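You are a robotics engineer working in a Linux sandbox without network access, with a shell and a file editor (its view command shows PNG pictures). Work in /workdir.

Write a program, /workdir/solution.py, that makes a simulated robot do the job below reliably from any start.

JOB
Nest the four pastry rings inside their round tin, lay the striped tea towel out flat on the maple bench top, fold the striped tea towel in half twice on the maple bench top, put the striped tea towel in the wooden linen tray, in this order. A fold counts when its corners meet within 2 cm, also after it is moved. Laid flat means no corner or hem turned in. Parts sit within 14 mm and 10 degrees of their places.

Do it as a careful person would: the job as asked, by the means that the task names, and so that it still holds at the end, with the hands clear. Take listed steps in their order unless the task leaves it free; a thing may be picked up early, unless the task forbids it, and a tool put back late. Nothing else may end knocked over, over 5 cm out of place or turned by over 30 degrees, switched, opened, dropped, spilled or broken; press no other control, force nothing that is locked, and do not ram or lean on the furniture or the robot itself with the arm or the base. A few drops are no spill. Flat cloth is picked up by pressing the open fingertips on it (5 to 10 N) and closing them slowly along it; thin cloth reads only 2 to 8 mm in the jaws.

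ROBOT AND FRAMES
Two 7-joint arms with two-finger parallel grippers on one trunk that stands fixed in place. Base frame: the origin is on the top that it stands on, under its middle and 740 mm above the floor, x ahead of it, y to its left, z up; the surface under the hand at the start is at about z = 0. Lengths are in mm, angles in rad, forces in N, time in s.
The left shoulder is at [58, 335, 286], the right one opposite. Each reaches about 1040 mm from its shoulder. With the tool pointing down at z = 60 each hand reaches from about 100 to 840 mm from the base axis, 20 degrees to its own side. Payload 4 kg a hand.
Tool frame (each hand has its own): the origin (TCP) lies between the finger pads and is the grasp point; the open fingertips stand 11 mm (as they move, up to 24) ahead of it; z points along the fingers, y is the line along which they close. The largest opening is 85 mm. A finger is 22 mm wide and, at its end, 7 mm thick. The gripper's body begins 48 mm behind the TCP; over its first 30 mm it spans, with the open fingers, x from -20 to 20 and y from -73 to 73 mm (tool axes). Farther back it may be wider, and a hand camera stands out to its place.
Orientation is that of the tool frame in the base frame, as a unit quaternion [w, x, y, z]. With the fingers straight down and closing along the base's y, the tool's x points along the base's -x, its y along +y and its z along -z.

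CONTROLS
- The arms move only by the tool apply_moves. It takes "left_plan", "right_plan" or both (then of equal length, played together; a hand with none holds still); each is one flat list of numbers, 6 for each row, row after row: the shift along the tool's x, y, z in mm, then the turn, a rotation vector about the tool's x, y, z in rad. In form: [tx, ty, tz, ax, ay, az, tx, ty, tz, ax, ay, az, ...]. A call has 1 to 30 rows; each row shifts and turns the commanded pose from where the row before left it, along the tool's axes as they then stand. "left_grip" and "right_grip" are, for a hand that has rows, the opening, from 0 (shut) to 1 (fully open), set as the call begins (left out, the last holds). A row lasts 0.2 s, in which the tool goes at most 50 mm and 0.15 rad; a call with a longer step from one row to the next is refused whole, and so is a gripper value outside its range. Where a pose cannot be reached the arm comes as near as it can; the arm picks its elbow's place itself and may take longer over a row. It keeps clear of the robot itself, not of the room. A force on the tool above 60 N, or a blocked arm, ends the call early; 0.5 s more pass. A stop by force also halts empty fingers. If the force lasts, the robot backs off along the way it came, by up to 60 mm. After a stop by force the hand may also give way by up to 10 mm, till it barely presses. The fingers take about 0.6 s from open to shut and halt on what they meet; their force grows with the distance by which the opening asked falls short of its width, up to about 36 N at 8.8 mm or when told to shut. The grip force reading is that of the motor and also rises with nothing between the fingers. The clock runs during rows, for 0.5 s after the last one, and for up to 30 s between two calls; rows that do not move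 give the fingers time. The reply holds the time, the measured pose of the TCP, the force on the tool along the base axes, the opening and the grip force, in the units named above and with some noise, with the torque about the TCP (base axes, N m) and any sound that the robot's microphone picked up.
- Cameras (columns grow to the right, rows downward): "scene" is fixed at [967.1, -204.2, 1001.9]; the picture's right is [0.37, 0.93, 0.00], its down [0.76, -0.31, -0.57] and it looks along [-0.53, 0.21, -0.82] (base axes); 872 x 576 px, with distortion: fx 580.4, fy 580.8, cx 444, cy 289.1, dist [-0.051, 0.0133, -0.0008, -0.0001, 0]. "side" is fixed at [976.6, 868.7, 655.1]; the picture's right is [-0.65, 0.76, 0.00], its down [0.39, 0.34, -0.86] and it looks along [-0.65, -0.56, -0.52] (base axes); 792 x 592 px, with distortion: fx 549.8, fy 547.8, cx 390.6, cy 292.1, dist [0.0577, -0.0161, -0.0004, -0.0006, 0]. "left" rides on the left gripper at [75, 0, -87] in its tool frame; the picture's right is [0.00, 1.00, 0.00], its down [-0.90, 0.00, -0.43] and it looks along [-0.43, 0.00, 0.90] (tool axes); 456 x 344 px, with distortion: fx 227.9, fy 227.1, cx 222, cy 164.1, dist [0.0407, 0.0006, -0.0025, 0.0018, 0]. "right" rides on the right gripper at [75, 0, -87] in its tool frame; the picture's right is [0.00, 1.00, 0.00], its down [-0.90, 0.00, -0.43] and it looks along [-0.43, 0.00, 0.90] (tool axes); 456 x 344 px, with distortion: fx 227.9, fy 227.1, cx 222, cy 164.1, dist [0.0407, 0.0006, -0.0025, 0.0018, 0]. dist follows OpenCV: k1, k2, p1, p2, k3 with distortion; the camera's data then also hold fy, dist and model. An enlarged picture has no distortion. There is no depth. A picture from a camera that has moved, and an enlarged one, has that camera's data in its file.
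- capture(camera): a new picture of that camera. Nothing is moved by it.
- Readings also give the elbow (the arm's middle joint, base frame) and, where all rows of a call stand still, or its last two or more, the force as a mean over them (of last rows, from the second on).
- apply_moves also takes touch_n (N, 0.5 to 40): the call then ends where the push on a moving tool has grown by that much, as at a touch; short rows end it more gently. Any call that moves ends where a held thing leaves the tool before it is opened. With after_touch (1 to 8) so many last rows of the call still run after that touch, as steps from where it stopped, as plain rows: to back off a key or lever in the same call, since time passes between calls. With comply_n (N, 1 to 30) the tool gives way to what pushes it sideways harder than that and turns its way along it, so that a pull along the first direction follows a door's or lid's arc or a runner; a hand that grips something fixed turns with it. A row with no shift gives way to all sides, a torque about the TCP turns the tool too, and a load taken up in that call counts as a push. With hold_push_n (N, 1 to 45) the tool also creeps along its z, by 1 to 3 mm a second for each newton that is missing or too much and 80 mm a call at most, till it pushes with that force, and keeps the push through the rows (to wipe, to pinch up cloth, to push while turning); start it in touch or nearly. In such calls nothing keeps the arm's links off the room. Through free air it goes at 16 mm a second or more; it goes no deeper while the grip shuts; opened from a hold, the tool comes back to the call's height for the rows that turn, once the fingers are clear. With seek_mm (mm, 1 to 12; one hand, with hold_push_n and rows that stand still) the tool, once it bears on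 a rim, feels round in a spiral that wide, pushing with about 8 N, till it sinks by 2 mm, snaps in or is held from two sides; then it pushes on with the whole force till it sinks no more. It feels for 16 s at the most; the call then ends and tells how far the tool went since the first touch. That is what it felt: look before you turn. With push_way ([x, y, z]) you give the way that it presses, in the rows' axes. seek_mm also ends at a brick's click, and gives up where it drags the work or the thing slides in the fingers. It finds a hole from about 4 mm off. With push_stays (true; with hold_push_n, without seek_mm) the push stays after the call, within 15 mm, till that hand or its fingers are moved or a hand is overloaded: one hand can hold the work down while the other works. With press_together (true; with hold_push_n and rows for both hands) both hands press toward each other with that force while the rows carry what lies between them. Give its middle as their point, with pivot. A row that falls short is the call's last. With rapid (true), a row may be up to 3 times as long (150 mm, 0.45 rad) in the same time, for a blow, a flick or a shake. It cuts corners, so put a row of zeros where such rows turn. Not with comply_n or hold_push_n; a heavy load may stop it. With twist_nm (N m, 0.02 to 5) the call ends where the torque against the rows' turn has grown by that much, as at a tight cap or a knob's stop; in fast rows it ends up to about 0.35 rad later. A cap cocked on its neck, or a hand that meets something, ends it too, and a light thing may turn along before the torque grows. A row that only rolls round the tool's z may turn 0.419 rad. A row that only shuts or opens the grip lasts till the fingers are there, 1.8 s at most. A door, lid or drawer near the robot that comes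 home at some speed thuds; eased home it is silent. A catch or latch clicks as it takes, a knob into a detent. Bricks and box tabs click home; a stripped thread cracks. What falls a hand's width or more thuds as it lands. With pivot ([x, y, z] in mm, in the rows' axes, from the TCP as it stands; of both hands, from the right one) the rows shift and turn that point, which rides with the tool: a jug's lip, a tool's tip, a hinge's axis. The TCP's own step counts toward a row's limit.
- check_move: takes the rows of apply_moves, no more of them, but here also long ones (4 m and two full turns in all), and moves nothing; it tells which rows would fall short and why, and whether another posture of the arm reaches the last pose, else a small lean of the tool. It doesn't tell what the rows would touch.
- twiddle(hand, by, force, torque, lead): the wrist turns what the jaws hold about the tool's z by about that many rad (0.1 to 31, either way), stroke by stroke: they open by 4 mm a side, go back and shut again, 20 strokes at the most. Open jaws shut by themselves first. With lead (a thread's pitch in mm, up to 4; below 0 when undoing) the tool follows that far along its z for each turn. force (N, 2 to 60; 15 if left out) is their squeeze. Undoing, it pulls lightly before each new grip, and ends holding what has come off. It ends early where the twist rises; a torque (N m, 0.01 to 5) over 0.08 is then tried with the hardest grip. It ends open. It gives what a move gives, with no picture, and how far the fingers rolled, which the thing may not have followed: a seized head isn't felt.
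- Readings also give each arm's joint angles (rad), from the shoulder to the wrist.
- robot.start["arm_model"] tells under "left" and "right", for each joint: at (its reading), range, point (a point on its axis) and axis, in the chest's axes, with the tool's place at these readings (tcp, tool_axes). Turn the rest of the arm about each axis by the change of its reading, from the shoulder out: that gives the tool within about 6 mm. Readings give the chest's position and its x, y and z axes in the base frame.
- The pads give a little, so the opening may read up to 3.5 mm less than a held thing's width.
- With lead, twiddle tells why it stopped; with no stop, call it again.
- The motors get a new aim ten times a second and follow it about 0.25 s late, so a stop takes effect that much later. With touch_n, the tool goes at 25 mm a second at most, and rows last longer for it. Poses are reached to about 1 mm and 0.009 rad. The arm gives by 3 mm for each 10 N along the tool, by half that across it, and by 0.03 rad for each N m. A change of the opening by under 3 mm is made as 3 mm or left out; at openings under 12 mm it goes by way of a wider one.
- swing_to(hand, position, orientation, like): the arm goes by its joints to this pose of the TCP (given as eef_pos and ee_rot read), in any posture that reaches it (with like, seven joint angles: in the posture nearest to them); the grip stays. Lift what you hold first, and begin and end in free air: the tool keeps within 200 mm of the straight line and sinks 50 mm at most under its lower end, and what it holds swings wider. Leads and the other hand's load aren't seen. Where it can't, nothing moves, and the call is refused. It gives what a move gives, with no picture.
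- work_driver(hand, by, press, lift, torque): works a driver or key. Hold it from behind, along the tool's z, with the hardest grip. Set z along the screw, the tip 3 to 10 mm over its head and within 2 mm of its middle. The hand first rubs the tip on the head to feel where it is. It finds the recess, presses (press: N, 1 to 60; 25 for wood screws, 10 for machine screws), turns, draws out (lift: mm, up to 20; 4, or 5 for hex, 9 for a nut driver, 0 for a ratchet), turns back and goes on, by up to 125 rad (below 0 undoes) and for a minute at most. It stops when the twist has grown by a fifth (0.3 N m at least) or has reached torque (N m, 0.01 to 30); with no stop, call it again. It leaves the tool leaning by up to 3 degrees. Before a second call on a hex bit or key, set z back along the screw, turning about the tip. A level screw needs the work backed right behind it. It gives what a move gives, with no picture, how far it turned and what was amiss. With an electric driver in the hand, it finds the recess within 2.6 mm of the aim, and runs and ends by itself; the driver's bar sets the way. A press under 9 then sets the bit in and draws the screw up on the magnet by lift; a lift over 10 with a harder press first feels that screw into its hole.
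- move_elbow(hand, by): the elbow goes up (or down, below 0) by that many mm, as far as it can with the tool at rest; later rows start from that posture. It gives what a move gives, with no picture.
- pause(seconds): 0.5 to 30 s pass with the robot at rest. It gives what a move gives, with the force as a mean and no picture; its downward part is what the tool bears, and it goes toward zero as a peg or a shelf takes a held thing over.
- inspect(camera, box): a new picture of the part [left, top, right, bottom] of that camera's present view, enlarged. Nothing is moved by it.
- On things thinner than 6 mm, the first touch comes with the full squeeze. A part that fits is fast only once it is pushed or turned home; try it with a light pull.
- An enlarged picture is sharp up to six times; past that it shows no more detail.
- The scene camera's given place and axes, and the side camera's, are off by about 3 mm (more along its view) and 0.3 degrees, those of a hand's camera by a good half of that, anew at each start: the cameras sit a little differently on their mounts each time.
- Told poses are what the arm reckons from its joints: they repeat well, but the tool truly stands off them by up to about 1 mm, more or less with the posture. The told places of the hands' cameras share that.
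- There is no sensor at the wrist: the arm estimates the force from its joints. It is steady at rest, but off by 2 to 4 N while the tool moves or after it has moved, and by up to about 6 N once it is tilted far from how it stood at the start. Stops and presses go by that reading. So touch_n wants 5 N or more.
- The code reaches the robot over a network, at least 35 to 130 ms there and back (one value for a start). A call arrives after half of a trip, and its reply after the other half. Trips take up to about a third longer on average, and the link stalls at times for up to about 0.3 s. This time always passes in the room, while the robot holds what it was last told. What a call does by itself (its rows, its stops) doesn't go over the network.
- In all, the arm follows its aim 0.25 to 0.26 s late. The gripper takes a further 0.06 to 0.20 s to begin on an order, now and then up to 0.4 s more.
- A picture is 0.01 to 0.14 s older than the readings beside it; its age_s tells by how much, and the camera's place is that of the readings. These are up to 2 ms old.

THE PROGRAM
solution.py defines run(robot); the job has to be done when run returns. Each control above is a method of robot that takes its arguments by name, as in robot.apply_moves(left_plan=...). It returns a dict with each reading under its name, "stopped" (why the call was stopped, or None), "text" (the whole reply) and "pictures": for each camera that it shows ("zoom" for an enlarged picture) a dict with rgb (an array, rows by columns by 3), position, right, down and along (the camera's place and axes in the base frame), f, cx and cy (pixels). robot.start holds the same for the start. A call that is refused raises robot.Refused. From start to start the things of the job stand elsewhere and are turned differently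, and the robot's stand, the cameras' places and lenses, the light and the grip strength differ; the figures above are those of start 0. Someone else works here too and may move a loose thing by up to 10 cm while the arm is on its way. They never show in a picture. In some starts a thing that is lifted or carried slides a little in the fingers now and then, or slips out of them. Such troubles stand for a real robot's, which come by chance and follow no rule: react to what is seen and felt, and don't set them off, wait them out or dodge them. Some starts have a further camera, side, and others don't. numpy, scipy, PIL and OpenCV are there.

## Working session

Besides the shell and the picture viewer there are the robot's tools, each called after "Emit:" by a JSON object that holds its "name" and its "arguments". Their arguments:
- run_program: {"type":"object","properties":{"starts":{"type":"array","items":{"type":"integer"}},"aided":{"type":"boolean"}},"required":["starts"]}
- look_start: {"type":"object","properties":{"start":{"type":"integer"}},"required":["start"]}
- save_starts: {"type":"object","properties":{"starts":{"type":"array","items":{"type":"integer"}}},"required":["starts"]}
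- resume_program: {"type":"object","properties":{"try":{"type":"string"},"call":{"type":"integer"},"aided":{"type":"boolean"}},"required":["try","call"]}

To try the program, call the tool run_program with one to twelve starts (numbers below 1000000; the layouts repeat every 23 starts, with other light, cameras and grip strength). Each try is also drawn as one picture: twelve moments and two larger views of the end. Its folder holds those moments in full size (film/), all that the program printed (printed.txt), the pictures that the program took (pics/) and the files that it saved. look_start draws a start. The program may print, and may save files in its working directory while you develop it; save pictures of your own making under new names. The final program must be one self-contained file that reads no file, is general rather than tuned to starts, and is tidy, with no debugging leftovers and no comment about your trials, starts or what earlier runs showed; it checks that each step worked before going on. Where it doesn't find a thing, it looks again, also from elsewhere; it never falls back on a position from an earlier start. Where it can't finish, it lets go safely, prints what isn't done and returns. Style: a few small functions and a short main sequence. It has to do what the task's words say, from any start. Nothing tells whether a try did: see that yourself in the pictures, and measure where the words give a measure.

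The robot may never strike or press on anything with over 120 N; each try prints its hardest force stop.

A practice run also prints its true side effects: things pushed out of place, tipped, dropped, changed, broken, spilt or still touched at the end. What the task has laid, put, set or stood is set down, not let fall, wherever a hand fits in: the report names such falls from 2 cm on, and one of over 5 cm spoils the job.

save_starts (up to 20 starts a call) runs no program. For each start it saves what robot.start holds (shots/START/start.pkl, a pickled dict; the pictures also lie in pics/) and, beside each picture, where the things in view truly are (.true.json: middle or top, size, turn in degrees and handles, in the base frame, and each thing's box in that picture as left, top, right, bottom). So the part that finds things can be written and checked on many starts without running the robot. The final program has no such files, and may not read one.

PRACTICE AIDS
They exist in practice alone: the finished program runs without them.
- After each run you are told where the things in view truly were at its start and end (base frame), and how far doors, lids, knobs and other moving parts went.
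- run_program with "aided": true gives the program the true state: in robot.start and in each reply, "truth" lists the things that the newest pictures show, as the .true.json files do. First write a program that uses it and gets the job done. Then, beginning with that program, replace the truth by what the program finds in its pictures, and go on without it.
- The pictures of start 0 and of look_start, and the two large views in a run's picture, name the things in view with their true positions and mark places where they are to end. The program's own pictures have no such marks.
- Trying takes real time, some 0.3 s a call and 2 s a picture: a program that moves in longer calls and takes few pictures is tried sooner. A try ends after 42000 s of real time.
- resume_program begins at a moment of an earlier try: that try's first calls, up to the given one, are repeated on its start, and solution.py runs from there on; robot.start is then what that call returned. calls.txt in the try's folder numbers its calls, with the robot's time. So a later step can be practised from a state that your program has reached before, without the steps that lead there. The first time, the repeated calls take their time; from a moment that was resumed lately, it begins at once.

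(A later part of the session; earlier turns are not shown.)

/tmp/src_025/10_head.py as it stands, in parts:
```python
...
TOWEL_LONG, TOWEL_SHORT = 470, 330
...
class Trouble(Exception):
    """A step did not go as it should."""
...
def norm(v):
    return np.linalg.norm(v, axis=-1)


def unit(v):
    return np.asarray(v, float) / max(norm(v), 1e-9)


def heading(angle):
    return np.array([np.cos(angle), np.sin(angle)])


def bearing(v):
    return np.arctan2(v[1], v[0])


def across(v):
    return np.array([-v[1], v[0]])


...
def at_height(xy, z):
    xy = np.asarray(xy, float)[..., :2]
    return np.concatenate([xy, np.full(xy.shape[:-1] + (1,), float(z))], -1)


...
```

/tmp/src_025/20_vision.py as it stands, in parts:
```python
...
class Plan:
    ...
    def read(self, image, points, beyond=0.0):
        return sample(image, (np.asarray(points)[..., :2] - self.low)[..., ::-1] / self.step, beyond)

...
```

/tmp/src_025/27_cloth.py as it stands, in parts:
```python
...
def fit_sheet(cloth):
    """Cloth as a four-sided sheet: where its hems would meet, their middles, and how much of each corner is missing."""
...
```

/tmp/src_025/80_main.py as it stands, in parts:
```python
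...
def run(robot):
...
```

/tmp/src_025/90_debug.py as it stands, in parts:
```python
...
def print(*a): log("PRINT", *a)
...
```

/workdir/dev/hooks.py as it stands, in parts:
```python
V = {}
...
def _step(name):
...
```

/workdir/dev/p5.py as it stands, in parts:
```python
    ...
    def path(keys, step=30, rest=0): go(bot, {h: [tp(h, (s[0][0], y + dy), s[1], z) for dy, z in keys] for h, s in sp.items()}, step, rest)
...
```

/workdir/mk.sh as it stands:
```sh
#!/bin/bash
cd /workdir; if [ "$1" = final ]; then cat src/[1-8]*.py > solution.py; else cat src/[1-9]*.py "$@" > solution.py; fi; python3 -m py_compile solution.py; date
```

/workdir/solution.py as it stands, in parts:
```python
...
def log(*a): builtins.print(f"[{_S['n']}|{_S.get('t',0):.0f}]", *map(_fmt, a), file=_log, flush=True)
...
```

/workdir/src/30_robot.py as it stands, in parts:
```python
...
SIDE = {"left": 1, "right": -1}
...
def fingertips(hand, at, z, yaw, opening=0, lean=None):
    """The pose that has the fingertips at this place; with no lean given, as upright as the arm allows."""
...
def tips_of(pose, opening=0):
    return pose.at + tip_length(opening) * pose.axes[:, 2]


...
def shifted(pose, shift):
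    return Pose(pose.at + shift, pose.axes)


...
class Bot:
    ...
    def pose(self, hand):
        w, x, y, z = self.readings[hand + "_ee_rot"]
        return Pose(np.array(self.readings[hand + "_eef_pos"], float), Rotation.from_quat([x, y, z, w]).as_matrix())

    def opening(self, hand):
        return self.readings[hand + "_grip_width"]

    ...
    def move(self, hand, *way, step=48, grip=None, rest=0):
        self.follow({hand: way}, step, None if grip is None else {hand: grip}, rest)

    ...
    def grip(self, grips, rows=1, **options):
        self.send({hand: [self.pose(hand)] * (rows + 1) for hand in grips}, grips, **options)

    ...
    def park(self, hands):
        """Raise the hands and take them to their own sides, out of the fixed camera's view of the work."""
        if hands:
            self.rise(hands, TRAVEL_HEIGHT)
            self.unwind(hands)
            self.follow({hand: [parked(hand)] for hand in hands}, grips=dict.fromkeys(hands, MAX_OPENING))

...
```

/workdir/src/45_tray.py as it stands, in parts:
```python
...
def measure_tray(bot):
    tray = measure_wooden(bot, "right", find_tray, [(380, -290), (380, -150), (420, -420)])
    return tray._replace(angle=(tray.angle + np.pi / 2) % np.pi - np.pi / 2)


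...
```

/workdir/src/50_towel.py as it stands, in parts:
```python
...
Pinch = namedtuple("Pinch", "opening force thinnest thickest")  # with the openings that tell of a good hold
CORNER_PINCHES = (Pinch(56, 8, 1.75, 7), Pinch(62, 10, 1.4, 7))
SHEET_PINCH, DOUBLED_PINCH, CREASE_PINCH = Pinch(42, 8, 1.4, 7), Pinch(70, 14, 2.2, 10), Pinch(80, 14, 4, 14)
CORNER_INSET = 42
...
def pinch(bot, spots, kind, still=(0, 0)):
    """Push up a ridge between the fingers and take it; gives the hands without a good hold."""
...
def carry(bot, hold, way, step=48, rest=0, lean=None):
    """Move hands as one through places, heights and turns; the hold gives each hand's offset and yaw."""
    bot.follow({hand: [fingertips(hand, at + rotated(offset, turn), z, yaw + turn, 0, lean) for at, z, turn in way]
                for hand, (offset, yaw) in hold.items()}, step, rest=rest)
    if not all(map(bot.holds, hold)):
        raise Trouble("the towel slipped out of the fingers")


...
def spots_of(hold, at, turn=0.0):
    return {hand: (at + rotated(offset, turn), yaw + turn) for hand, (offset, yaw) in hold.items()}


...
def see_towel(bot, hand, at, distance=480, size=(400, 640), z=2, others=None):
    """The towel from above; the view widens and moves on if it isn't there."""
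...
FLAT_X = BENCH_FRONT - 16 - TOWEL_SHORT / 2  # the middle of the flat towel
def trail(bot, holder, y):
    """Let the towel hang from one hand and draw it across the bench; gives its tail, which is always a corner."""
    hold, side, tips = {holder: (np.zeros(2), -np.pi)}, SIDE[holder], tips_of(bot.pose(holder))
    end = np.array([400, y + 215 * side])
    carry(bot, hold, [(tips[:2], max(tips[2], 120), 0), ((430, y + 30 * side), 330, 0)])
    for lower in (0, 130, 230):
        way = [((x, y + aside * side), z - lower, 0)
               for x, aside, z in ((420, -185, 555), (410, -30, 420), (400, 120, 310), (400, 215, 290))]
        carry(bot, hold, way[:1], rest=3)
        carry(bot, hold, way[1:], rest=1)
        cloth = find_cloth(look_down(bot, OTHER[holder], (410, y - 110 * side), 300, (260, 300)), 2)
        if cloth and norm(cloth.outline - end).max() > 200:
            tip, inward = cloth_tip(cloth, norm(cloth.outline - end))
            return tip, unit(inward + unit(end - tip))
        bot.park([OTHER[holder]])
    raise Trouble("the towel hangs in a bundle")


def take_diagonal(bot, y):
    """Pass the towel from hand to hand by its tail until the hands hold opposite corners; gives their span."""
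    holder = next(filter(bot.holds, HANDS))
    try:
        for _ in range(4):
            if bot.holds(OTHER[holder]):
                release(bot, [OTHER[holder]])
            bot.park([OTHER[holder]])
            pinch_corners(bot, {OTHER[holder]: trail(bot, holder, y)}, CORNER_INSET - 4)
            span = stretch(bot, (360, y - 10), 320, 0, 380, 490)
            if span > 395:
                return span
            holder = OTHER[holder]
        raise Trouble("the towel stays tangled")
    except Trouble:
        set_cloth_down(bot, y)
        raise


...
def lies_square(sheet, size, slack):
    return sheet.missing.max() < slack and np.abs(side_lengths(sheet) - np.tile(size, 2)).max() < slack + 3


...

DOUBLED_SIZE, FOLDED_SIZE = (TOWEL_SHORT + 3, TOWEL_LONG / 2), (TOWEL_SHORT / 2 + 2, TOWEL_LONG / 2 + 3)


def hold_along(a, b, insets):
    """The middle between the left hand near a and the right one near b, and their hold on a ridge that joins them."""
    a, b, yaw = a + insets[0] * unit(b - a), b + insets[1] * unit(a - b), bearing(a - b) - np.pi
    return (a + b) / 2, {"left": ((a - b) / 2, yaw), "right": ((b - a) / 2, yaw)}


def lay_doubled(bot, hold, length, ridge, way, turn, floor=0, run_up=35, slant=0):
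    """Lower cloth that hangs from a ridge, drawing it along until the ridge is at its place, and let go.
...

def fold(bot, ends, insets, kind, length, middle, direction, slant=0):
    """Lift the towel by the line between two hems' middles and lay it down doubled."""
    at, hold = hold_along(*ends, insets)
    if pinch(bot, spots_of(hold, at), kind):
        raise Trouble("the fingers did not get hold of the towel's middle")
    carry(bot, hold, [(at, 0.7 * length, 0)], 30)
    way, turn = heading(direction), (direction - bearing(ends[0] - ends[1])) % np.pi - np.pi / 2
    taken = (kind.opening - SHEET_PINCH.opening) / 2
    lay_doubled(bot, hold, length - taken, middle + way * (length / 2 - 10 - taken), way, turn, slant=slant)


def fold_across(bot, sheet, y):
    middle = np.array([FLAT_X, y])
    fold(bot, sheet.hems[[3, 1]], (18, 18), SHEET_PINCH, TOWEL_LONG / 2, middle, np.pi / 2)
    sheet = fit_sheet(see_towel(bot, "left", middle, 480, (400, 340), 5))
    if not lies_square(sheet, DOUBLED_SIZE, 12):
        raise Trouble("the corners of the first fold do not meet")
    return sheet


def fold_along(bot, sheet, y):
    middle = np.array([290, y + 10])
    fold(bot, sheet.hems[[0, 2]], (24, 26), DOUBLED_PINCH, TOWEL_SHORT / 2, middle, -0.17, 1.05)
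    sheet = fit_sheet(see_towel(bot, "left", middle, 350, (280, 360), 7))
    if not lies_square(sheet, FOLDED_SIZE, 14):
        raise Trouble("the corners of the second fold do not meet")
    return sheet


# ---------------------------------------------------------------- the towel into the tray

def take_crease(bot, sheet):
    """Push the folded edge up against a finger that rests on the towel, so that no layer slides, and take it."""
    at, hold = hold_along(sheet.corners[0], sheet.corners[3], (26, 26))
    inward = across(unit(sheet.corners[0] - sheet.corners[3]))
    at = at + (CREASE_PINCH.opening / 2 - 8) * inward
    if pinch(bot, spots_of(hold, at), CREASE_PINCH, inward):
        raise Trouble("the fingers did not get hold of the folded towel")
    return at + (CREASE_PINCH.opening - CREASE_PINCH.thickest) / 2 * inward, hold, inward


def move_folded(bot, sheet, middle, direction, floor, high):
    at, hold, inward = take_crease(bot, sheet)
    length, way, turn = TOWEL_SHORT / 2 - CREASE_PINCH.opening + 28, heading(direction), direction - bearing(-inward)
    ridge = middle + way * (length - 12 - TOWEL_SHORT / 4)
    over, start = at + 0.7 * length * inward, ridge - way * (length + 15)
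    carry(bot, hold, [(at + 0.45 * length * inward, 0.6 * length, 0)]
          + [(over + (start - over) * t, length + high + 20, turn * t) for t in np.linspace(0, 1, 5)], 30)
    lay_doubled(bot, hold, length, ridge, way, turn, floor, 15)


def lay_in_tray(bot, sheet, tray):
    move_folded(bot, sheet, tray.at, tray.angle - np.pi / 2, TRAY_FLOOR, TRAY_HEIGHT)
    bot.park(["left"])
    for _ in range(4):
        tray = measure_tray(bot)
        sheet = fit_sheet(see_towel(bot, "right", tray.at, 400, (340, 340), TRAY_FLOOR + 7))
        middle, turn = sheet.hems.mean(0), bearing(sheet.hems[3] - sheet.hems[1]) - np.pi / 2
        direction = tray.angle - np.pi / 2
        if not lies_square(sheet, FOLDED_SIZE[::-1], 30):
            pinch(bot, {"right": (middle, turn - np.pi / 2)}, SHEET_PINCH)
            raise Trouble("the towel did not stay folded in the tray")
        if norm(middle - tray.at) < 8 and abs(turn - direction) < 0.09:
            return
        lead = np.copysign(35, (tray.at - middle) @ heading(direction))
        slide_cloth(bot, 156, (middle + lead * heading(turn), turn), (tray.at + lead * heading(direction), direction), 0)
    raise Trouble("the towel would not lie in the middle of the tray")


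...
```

```bash
cd /workdir; cp -r src /tmp/src_042; python3 - <<'EOF'
p='src/50_towel.py'; s=open(p).read()
s=s.replace('''SHEET_PINCH, DOUBLED_PINCH, CREASE_PINCH = Pinch(42, 8, 1.4, 7), Pinch(70, 14, 2.2, 10), Pinch(80, 14, 4, 14)''','''SHEET_PINCH, CREASE_PINCH = Pinch(42, 8, 1.4, 7), Pinch(80, 14, 4, 14)''')
s=s.replace('''    hold, side, tips = {holder: (np.zeros(2), -np.pi)}, SIDE[holder], tips_of(bot.pose(holder))
    end = np.array([400, y + 215 * side])
    carry(bot, hold, [(tips[:2], max(tips[2], 120), 0), ((430, y + 30 * side), 330, 0)])
    for lower in (0, 130, 230):
        way = [((x, y + aside * side), z - lower, 0)
               for x, aside, z in ((420, -185, 555), (410, -30, 420), (400, 120, 310), (400, 215, 290))]
        carry(bot, hold, way[:1], rest=3)
        carry(bot, hold, way[1:], rest=1)
''','''    hold, side = {holder: (np.zeros(2), -np.pi)}, SIDE[holder]
    end = np.array([400, y + 215 * side])
    for lower in (0, 130, 230):
        way = [((x, y + aside * side), z - lower, 0)
               for x, aside, z in ((420, -185, 555), (410, -30, 420), (400, 120, 310), (400, 215, 290))]
        carry(bot, hold, [((430, y + 30 * side), 330, 0), way[0]], rest=3)
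        carry(bot, hold, way[1:], rest=1)
''')
s=s.replace("if span > 395:","if span > 360:")
a=s.index('def fold(bot, ends'); b=s.index('# ---------------------------------------------------------------- the towel into the tray')
s=s[:a]+'''def fold_across(bot, sheet, y):
    """Lift the towel by the line between its long hems' middles and lay it down doubled."""
    middle, length = np.array([FLAT_X, y]), TOWEL_LONG / 2
    far, near = sheet.hems[[3, 1]] + FIRST_FOLD_BIAS
    at, hold = hold_along(far, near, (18, 18))
    if pinch(bot, spots_of(hold, at), SHEET_PINCH):
        raise Trouble("the fingers did not get hold of the towel's middle")
    carry(bot, hold, [(at, 0.7 * length, 0)], 30)
    lay_doubled(bot, hold, length, middle + (0, length / 2 - 10), heading(np.pi / 2), -bearing(far - near))
    sheet = fit_sheet(see_towel(bot, "left", middle, 480, (400, 340), 5))
    if not lies_square(sheet, DOUBLED_SIZE, 12):
        raise Trouble("the corners of the first fold do not meet")
    return sheet


def pitch_tent(bot, crease, hem):
    """Raise the middle of the first crease, so that the doubled towel runs down to its open hems as a ridge."""
    down, yaw = unit(hem - crease), bearing(crease - hem) - np.pi
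    for inset in (10, 18):
        start, top = crease + inset * down, hem - TENT_REACH * down
        if not pinch(bot, {"left": (start, yaw)}, SHEET_PINCH):
            bot.move("left", *(fingertips("left", at, TENT_HEIGHT * share, yaw, 0, -TENT_SLOPE * share * down)
                               for at, share in (((start + top) / 2 - 8 * down, 0.5), (top, 1))), step=20, rest=1)
            return inset
    raise Trouble("the fingers did not get hold of the first crease")


def take_ridge(bot, span):
    """Straddle the ridge that the left hand holds up, that far down its slope, and shut on all of its layers."""
    holder = bot.pose("left")
    goal = shifted(holder, -span * holder.axes[:, 0])
    above = tips_of(goal) + at_height(100 * unit(-holder.axes[:2, 0]), 0)
    bot.move("right", fingertips("right", above, 150, *lean_of(holder)), shifted(goal, -55 * goal.axes[:, 2]), grip=56)
    for deeper in (0, 7, 14):
        bot.move("right", shifted(goal, deeper * goal.axes[:, 2]), step=25, grip=56)
        bot.grip({"right": 0})
        if bot.opening("right") > RIDGE_THINNEST:
            return
    raise Trouble("the fingers did not get hold of both open hems")


def fold_along(bot, sheet, y):
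    """Lift the doubled towel by the line from its crease to its open hems and lay it down doubled again."""
    middle, length, way = np.array([290, y + 10]), TOWEL_SHORT / 2, heading(-0.17)
    crease, hem = sheet.hems[[0, 2]]
    at, hold = hold_along(crease, hem, (pitch_tent(bot, crease, hem), 38))
    take_ridge(bot, 2 * norm(hold["left"][0]))
    carry(bot, hold, [(at, length + 20, 0)], 20)
    lay_doubled(bot, hold, length, middle + way * (length / 2 - 10), way, bearing(across(way)) - bearing(crease - hem),
                slant=1.05)
    sheet = fit_sheet(see_towel(bot, "left", middle, 350, (280, 360), 7))
    if not lies_square(sheet, FOLDED_SIZE, 14):
        raise Trouble("the corners of the second fold do not meet")
    return sheet


'''+s[b:]
s=s.replace('''FOLDED_SIZE = (TOWEL_SHORT + 3, TOWEL_LONG / 2), (TOWEL_SHORT / 2 + 2, TOWEL_LONG / 2 + 3)
''','''FOLDED_SIZE = (TOWEL_SHORT + 3, TOWEL_LONG / 2), (TOWEL_SHORT / 2 + 2, TOWEL_LONG / 2 + 3)
FIRST_FOLD_BIAS = np.array([[0, -3.2], [0, -0.8]])  # the upper layer tends to come out long and toward the robot
TENT_HEIGHT, TENT_REACH, TENT_SLOPE = 170, 200, 0.74
RIDGE_THINNEST = 3.1  # four layers between the fingers read more than this
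''')
s=s.replace('''    bot.park(["left"])
    for _ in range(4):
        tray = measure_tray(bot)
''','''    for _ in range(4):
        bot.park(["left"])
        tray = measure_tray(bot)
''')
open(p,'w').write(s)
EOF
python3 - <<'EOF'
import sys; sys.path.insert(0,'/workdir')
import numpy as np, subprocess
subprocess.run('cd /workdir; cat src/[1-8]*.py > /tmp/sol.py',shell=True)
sys.path.insert(0,'/tmp'); from sol import *
n=np.array([0,-1.]); yaw=bearing(-n)-np.pi; s=.74
P=fingertips('left',(400,180),170,yaw,0,-s*n); print(P.axes.round(2), tips_of(P))
G=fingertips('right',np.array((400,180))+n*189*np.cos(s),170-189*np.sin(s),yaw,0,-s*n); print(G.axes.round(2), (G.at-P.at)@P.axes)
EOF
```

```text
[[-0.    1.    0.  ]
 [ 0.74  0.    0.67]
 [ 0.67  0.   -0.74]] [400. 180. 170.]
[[-0.    1.    0.  ]
 [ 0.74  0.    0.67]
 [ 0.67  0.   -0.74]] [-1.89000000e+02 -8.39328607e-14 -1.21040844e-14]
```

```bash
cd /workdir; python3 - <<'EOF'
p='src/50_towel.py'; s=open(p).read()
a=s.index('def pitch_tent'); b=s.index('    carry(bot, hold, [(at, length + 20, 0)], 20)')
s=s[:a]+'''def pitch_tent(bot, start, hem):
    """Raise the first crease at a place, so that a ridge runs down to the open hems; gives the left hand's pose."""
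    down, yaw = unit(hem - start), bearing(start - hem) - np.pi
    if all(pinch(bot, {"left": (start, yaw)}, kind) for kind in (SHEET_PINCH, CORNER_PINCHES[0])):
        raise Trouble("the fingers did not get hold of the first crease")
    top = hem - TENT_REACH * down
    way = [fingertips("left", at, TENT_HEIGHT * share, yaw, 0, -TENT_SLOPE * share * down)
           for at, share in (((start + top) / 2 - 8 * down, 0.5), (top, 1))]
    bot.move("left", *way, step=20, rest=1)
    return way[-1]


def take_ridge(bot, goal):
    """Straddle the ridge with the right hand and shut on all of its layers."""
    bot.move("right", shifted(goal, -145 * goal.axes[:, 2]), shifted(goal, -55 * goal.axes[:, 2]), grip=56)
    for deeper in (0, 7, 14):
        bot.move("right", shifted(goal, deeper * goal.axes[:, 2]), step=25, grip=56)
        bot.grip({"right": 0})
        if bot.opening("right") > RIDGE_THINNEST:
            return
    raise Trouble("the fingers did not get hold of both open hems")


def fold_along(bot, sheet, y):
    """Lift the doubled towel by the line from its crease to its open hems and lay it down doubled again."""
    middle, length, way = np.array([290, y + 10]), TOWEL_SHORT / 2, heading(-0.17)
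    crease, hem = sheet.hems[[0, 2]]
    at, hold = hold_along(crease, hem, (10, 38))
    top = pitch_tent(bot, at + hold["left"][0], hem)
    take_ridge(bot, shifted(top, -2 * norm(hold["left"][0]) * top.axes[:, 0]))
'''+s[b:]
open(p,'w').write(s)
EOF
sed -n '/folding the towel/,/towel into the tray/p' src/50_towel.py; cat dev/mock.py | head -60; cat dev/keys.py
```

```text
# ---------------------------------------------------------------- folding the towel

DOUBLED_SIZE, FOLDED_SIZE = (TOWEL_SHORT + 3, TOWEL_LONG / 2), (TOWEL_SHORT / 2 + 2, TOWEL_LONG / 2 + 3)
FIRST_FOLD_BIAS = np.array([[0, -3.2], [0, -0.8]])  # the upper layer tends to come out long and toward the robot
TENT_HEIGHT, TENT_REACH, TENT_SLOPE = 170, 200, 0.74
RIDGE_THINNEST = 3.1  # four layers between the fingers read more than this


def hold_along(a, b, insets):
    """The middle between the left hand near a and the right one near b, and their hold on a ridge that joins them."""
    a, b, yaw = a + insets[0] * unit(b - a), b + insets[1] * unit(a - b), bearing(a - b) - np.pi
    return (a + b) / 2, {"left": ((a - b) / 2, yaw), "right": ((b - a) / 2, yaw)}


def lay_doubled(bot, hold, length, ridge, way, turn, floor=0, run_up=35, slant=0):
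    """Lower cloth that hangs from a ridge, drawing it along until the ridge is at its place, and let go.

    Fingers that slant back along the cloth bend it less, so that its layers end level with each other."""
    start, low = ridge - way * (length + run_up), floor + 9 + 18 * slant
    lean = -slant * way if slant else None
    carry(bot, hold, [(start, floor + length + 20, turn)], 35, 4, lean)
    carry(bot, hold, [(start + 10 * way, floor + length, turn), (ridge - 25 * way, max(floor + 22, low + 5), turn),
                      (ridge, low, turn)], 25, 0, lean)
    bot.grip(dict.fromkeys(hold, 24))
    bot.follow({hand: [fingertips(hand, ridge + rotated(offset, turn) + 55 * np.sin(slant) * way, z, yaw + turn, 24, lean)
                       for z, lean in ((low + 55 * np.cos(slant), -0.75 * slant * way if slant else None), (120, None))]
                for hand, (offset, yaw) in hold.items()}, 25)


def fold_across(bot, sheet, y):
    """Lift the towel by the line between its long hems' middles and lay it down doubled."""
    middle, length = np.array([FLAT_X, y]), TOWEL_LONG / 2
    far, near = sheet.hems[[3, 1]] + FIRST_FOLD_BIAS
    at, hold = hold_along(far, near, (18, 18))
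    if pinch(bot, spots_of(hold, at), SHEET_PINCH):
        raise Trouble("the fingers did not get hold of the towel's middle")
    carry(bot, hold, [(at, 0.7 * length, 0)], 30)
    lay_doubled(bot, hold, length, middle + (0, length / 2 - 10), heading(np.pi / 2), -bearing(far - near))
    sheet = fit_sheet(see_towel(bot, "left", middle, 480, (400, 340), 5))
    if not lies_square(sheet, DOUBLED_SIZE, 12):
        raise Trouble("the corners of the first fold do not meet")
    return sheet


def pitch_tent(bot, start, hem):
    """Raise the first crease at a place, so that a ridge runs down to the open hems; gives the left hand's pose."""
    down, yaw = unit(hem - start), bearing(start - hem) - np.pi
    if all(pinch(bot, {"left": (start, yaw)}, kind) for kind in (SHEET_PINCH, CORNER_PINCHES[0])):
        raise Trouble("the fingers did not get hold of the first crease")
    top = hem - TENT_REACH * down
    way = [fingertips("left", at, TENT_HEIGHT * share, yaw, 0, -TENT_SLOPE * share * down)
           for at, share in (((start + top) / 2 - 8 * down, 0.5), (top, 1))]
    bot.move("left", *way, step=20, rest=1)
    return way[-1]


def take_ridge(bot, goal):
    """Straddle the ridge with the right hand and shut on all of its layers."""
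    bot.move("right", shifted(goal, -145 * goal.axes[:, 2]), shifted(goal, -55 * goal.axes[:, 2]), grip=56)
    for deeper in (0, 7, 14):
        bot.move("right", shifted(goal, deeper * goal.axes[:, 2]), step=25, grip=56)
        bot.grip({"right": 0})
        if bot.opening("right") > RIDGE_THINNEST:
            return
    raise Trouble("the fingers did not get hold of both open hems")


def fold_along(bot, sheet, y):
    """Lift the doubled towel by the line from its crease to its open hems and lay it down doubled again."""
    middle, length, way = np.array([290, y + 10]), TOWEL_SHORT / 2, heading(-0.17)
    crease, hem = sheet.hems[[0, 2]]
    at, hold = hold_along(crease, hem, (10, 38))
    top = pitch_tent(bot, at + hold["left"][0], hem)
    take_ridge(bot, shifted(top, -2 * norm(hold["left"][0]) * top.axes[:, 0]))
    carry(bot, hold, [(at, length + 20, 0)], 20)
    lay_doubled(bot, hold, length, middle + way * (length / 2 - 10), way, bearing(across(way)) - bearing(crease - hem),
                slant=1.05)
    sheet = fit_sheet(see_towel(bot, "left", middle, 350, (280, 360), 7))
    if not lies_square(sheet, FOLDED_SIZE, 14):
        raise Trouble("the corners of the second fold do not meet")
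    return sheet


# ---------------------------------------------------------------- the towel into the tray
"""kinematic dry run of solution.py: mock.py layout"""
import sys,os,pickle,json,numpy as np; sys.path.insert(0,'/workdir/dev'); sys.path.insert(0,'/workdir')
os.makedirs('/tmp/mock',exist_ok=True); os.chdir('/tmp/mock')
import solution as S, lay
from scipy.spatial.transform import Rotation as R
lo=int(sys.argv[1]); O=lay.things(lo)
class Refused(Exception): pass
class Mock:
    Refused=Refused
    def __init__(s):
        s.start=pickle.load(open(f'/workdir/shots/{lo}/start.pkl','rb')); s.r={k:v for k,v in s.start.items() if k!='pictures'}; s.t=0; s.worst={}
    def apply_moves(s,**kw):
        P={h:S.Bot.pose(type('B',(),{'readings':s.r}),h) for h in S.HANDS}; n=0; st=None
        rows={h:np.reshape(kw[h+'_plan'],(-1,6)) for h in S.HANDS if h+'_plan' in kw}
        assert len({len(r) for r in rows.values()})==1
        for i in range(len(next(iter(rows.values())))):
            for h,r in rows.items():
                assert np.linalg.norm(r[i,:3])<=50 and np.linalg.norm(r[i,3:])<=0.15,(h,r[i])
                p=P[h]; P[h]=p=S.Pose(p.at+p.axes@r[i,:3],p.axes@R.from_rotvec(r[i,3:]).as_matrix())
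                w=p.at-312*p.axes[:,2]; d=np.linalg.norm(w-S.SHOULDERS[h]); yaw=S.lean_and_yaw(h,p)[1]-S.easy_yaw(h,p.at)
                if not 228<d<722 or abs(yaw)>2.95: S.log('MOCK reach',h,p,d,yaw)
            seg={h:np.linspace(P[h].at-60*P[h].axes[:,2],P[h].at-312*P[h].axes[:,2],8) for h in P}
            d=np.linalg.norm(seg['left'][:,None]-seg['right'],axis=-1).min()
            if d<150: S.log('MOCK close',d,P['left'],P['right'])
            s.t+=0.2
        s.t+=0.6
        for h in rows:
            q=R.from_matrix(P[h].axes).as_quat(); s.r[h+'_eef_pos']=P[h].at; s.r[h+'_ee_rot']=q[[3,0,1,2]]
            if h+'_grip' in kw:
                g=kw[h+'_grip']; assert 0<=g<=1; hold=6.0 if 1 and s.r[h+'_grip_width']==30 and P[h].at[2]>33 and not kw.get('hold_push_n') else 4.5
                s.r[h+'_grip_width']=round(max(g*85,hold),1); s.r[h+'_grasp_force']=30 if g==0 else 0
        s.r['t']=s.t; return dict(s.r,stopped=st,text='')
    def capture(s,camera): return dict(s.r,pictures={camera:s.start['pictures'][camera]},text='')
    def inspect(s,camera,box): return dict(s.r,pictures={'zoom':s.start['pictures'][camera]},text='')
m=Mock()
def rect_of(k,size):
    c,_,y=O[k]; return S.Rect(np.array(c,float),np.radians(y-90),size)
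state={'tray':rect_of('tray',S.TRAY_SIZE)}
S.find_tray=lambda p: state['tray']; S.find_board=lambda p: rect_of('board',S.BOARD_SIZE)
_st=S.slide_tray
def st(bot,tray,shift): _st(bot,tray,shift); state['tray']=tray._replace(at=tray.at+shift)
S.slide_tray=st
def cloth(poly,stripe):
    pl=S.Plan([],(110,-620),(S.BENCH_FRONT,560),2,1.5); mask=np.zeros(pl.seen.shape,np.uint8)
    S.cv2.fillPoly(mask,[np.round((np.array(poly,float)-pl.low)/pl.step)[:,::-1].astype(np.int32)],1); mask=mask>0
    pl.masks['blue']=mask&((pl.points@S.across(S.heading(stripe)))%58<20)
    con=max(S.cv2.findContours(mask.astype(np.uint8),S.cv2.RETR_EXTERNAL,S.cv2.CHAIN_APPROX_NONE)[0],key=len)[:,0]
    return S.Cloth(pl,mask,pl.points[con[:,1],con[:,0]])
def box(x0,x1,y,w): return [(x0,y-w/2),(x1,y-w/2),(x1,y+w/2),(x0,y+w/2)]
F=int(os.environ.get('F',1))
def script():
    y=state['y']; t=np.array(O['towel']); fy=np.clip(105,y-95,y+95)
    yield cloth(t+np.array([[130,120],[40,110],[-100,0],[-100,-80],[60,-60],[110,40]]),0)
    yield cloth([(410,y-100),(450,y-60),(450,y+150),(340,y+150),(370,y-50)],0)
    for _ in range(2): yield cloth([(282,y-117*F),(540,y-280*F),(540,y+220*F)],0.92*F)
    yield cloth(box(300,630,y,470),1.57)
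    b=box(232,564,y,470); yield cloth(b[:3]+[(252,y+235),(232,y+215)],1.57); yield cloth(box(300,630,y,470),1.57)
    yield cloth(b,1.57)
    if S.V.get('iron'): yield cloth(b,1.57)
    yield cloth(box(232,564,fy,232),1.57)
import sys,pickle
print('KEYS =',{int(abs(sum(pickle.load(open(f'/workdir/shots/{s}/start.pkl','rb'))['pictures']['scene']['position']))*10):k for k,s in enumerate(sys.argv[1].split(','))})
```

```bash
cd /workdir; cat > dev/q6.py <<'EOF'

PATIENCE = 700
for _n in ('pitch_tent',): _step(_n)
_take_ridge = take_ridge
def take_ridge(bot, goal):
    n = _S['n']
    try: _take_ridge(bot, goal)
    finally: log('PINCH ridge', bot.opening('left'), bot.opening('right'), 'calls', _S['n'] - n); log('STEP fold_along')
V['aided'] = 1
EOF
./mk.sh dev/xlib.py dev/hooks.py dev/q6.py; python3 -m pyflakes solution.py 2>/dev/null | head; sed -n 60,100p dev/mock.py
```

```text
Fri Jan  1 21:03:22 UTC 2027
    yield cloth(box(232,564,fy,232),1.57)
    yield cloth(S.rect_corners(S.Rect(np.array([285.,fy+10]),-0.17,(167,238))),1.57)
    for _ in range(2): yield cloth(S.rect_corners(state['tray']._replace(size=(232,162))),0)
    while True: yield cloth(b,1.57)
_mr=S.Bench.make_room
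def mr(s): _mr(s); state['y']=s.middle
S.Bench.make_room=mr
g=script(); S._find_cloth=lambda p,z: next(g)
S.state=lambda *a: None
S._truth=lambda n: {'own_corners':np.zeros((4,3)),'lies_open':0,'top_z':0}
S.find_tray=lambda p: state['tray']; S.mount_error=lambda *a: np.zeros(3); S.nest_rings=lambda bot: None
S.Bot.look=lambda s,c,a=None: None
S.snap=lambda *a: None
S.run(m)
L=open('log.txt').read().split('\n')
import itertools
out=[l[:150] for l in L if 'MOCK' in l or 'PRINT' in l or 'Error' in l or '  File' in l or 'STAGE tray' in l]
for k,grp in itertools.groupby(out,key=lambda l:l[l.find('MOCK'):][:12] if 'MOCK' in l else l): grp=list(grp); print(grp[len(grp)//2], f'x{len(grp)}' if len(grp)>1 else '')
```

```bash
cd /workdir; for l in 0 9 16; do echo L$l; timeout 300 python3 dev/mock.py $l; done; grep -c . /tmp/mock/log.txt; grep -E "STEP|PINCH" /tmp/mock/log.txt | tail -12 | cut -c1-150
```

```text
L0
[169|270] STAGE tray [] 
L9
[169|269] STAGE tray [] 
L16
[169|272] STAGE tray [] 
233
[105|164] STEP fold_across
[115|176] PINCH l4.5/30 r4.5/30 
[121|191] STEP fold_along
[121|191] STEP pitch_tent
[131|203] PINCH l4.5/30 
[135|212] PINCH ridge 4.50 4.50 calls 3
[135|212] STEP fold_along
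[142|228] STEP slide_tray
[149|239] STEP lay_in_tray
[149|239] STEP move_folded
[161|252] PINCH l4.5/30 r4.5/30 
[170|274] STEP slide_tray
```

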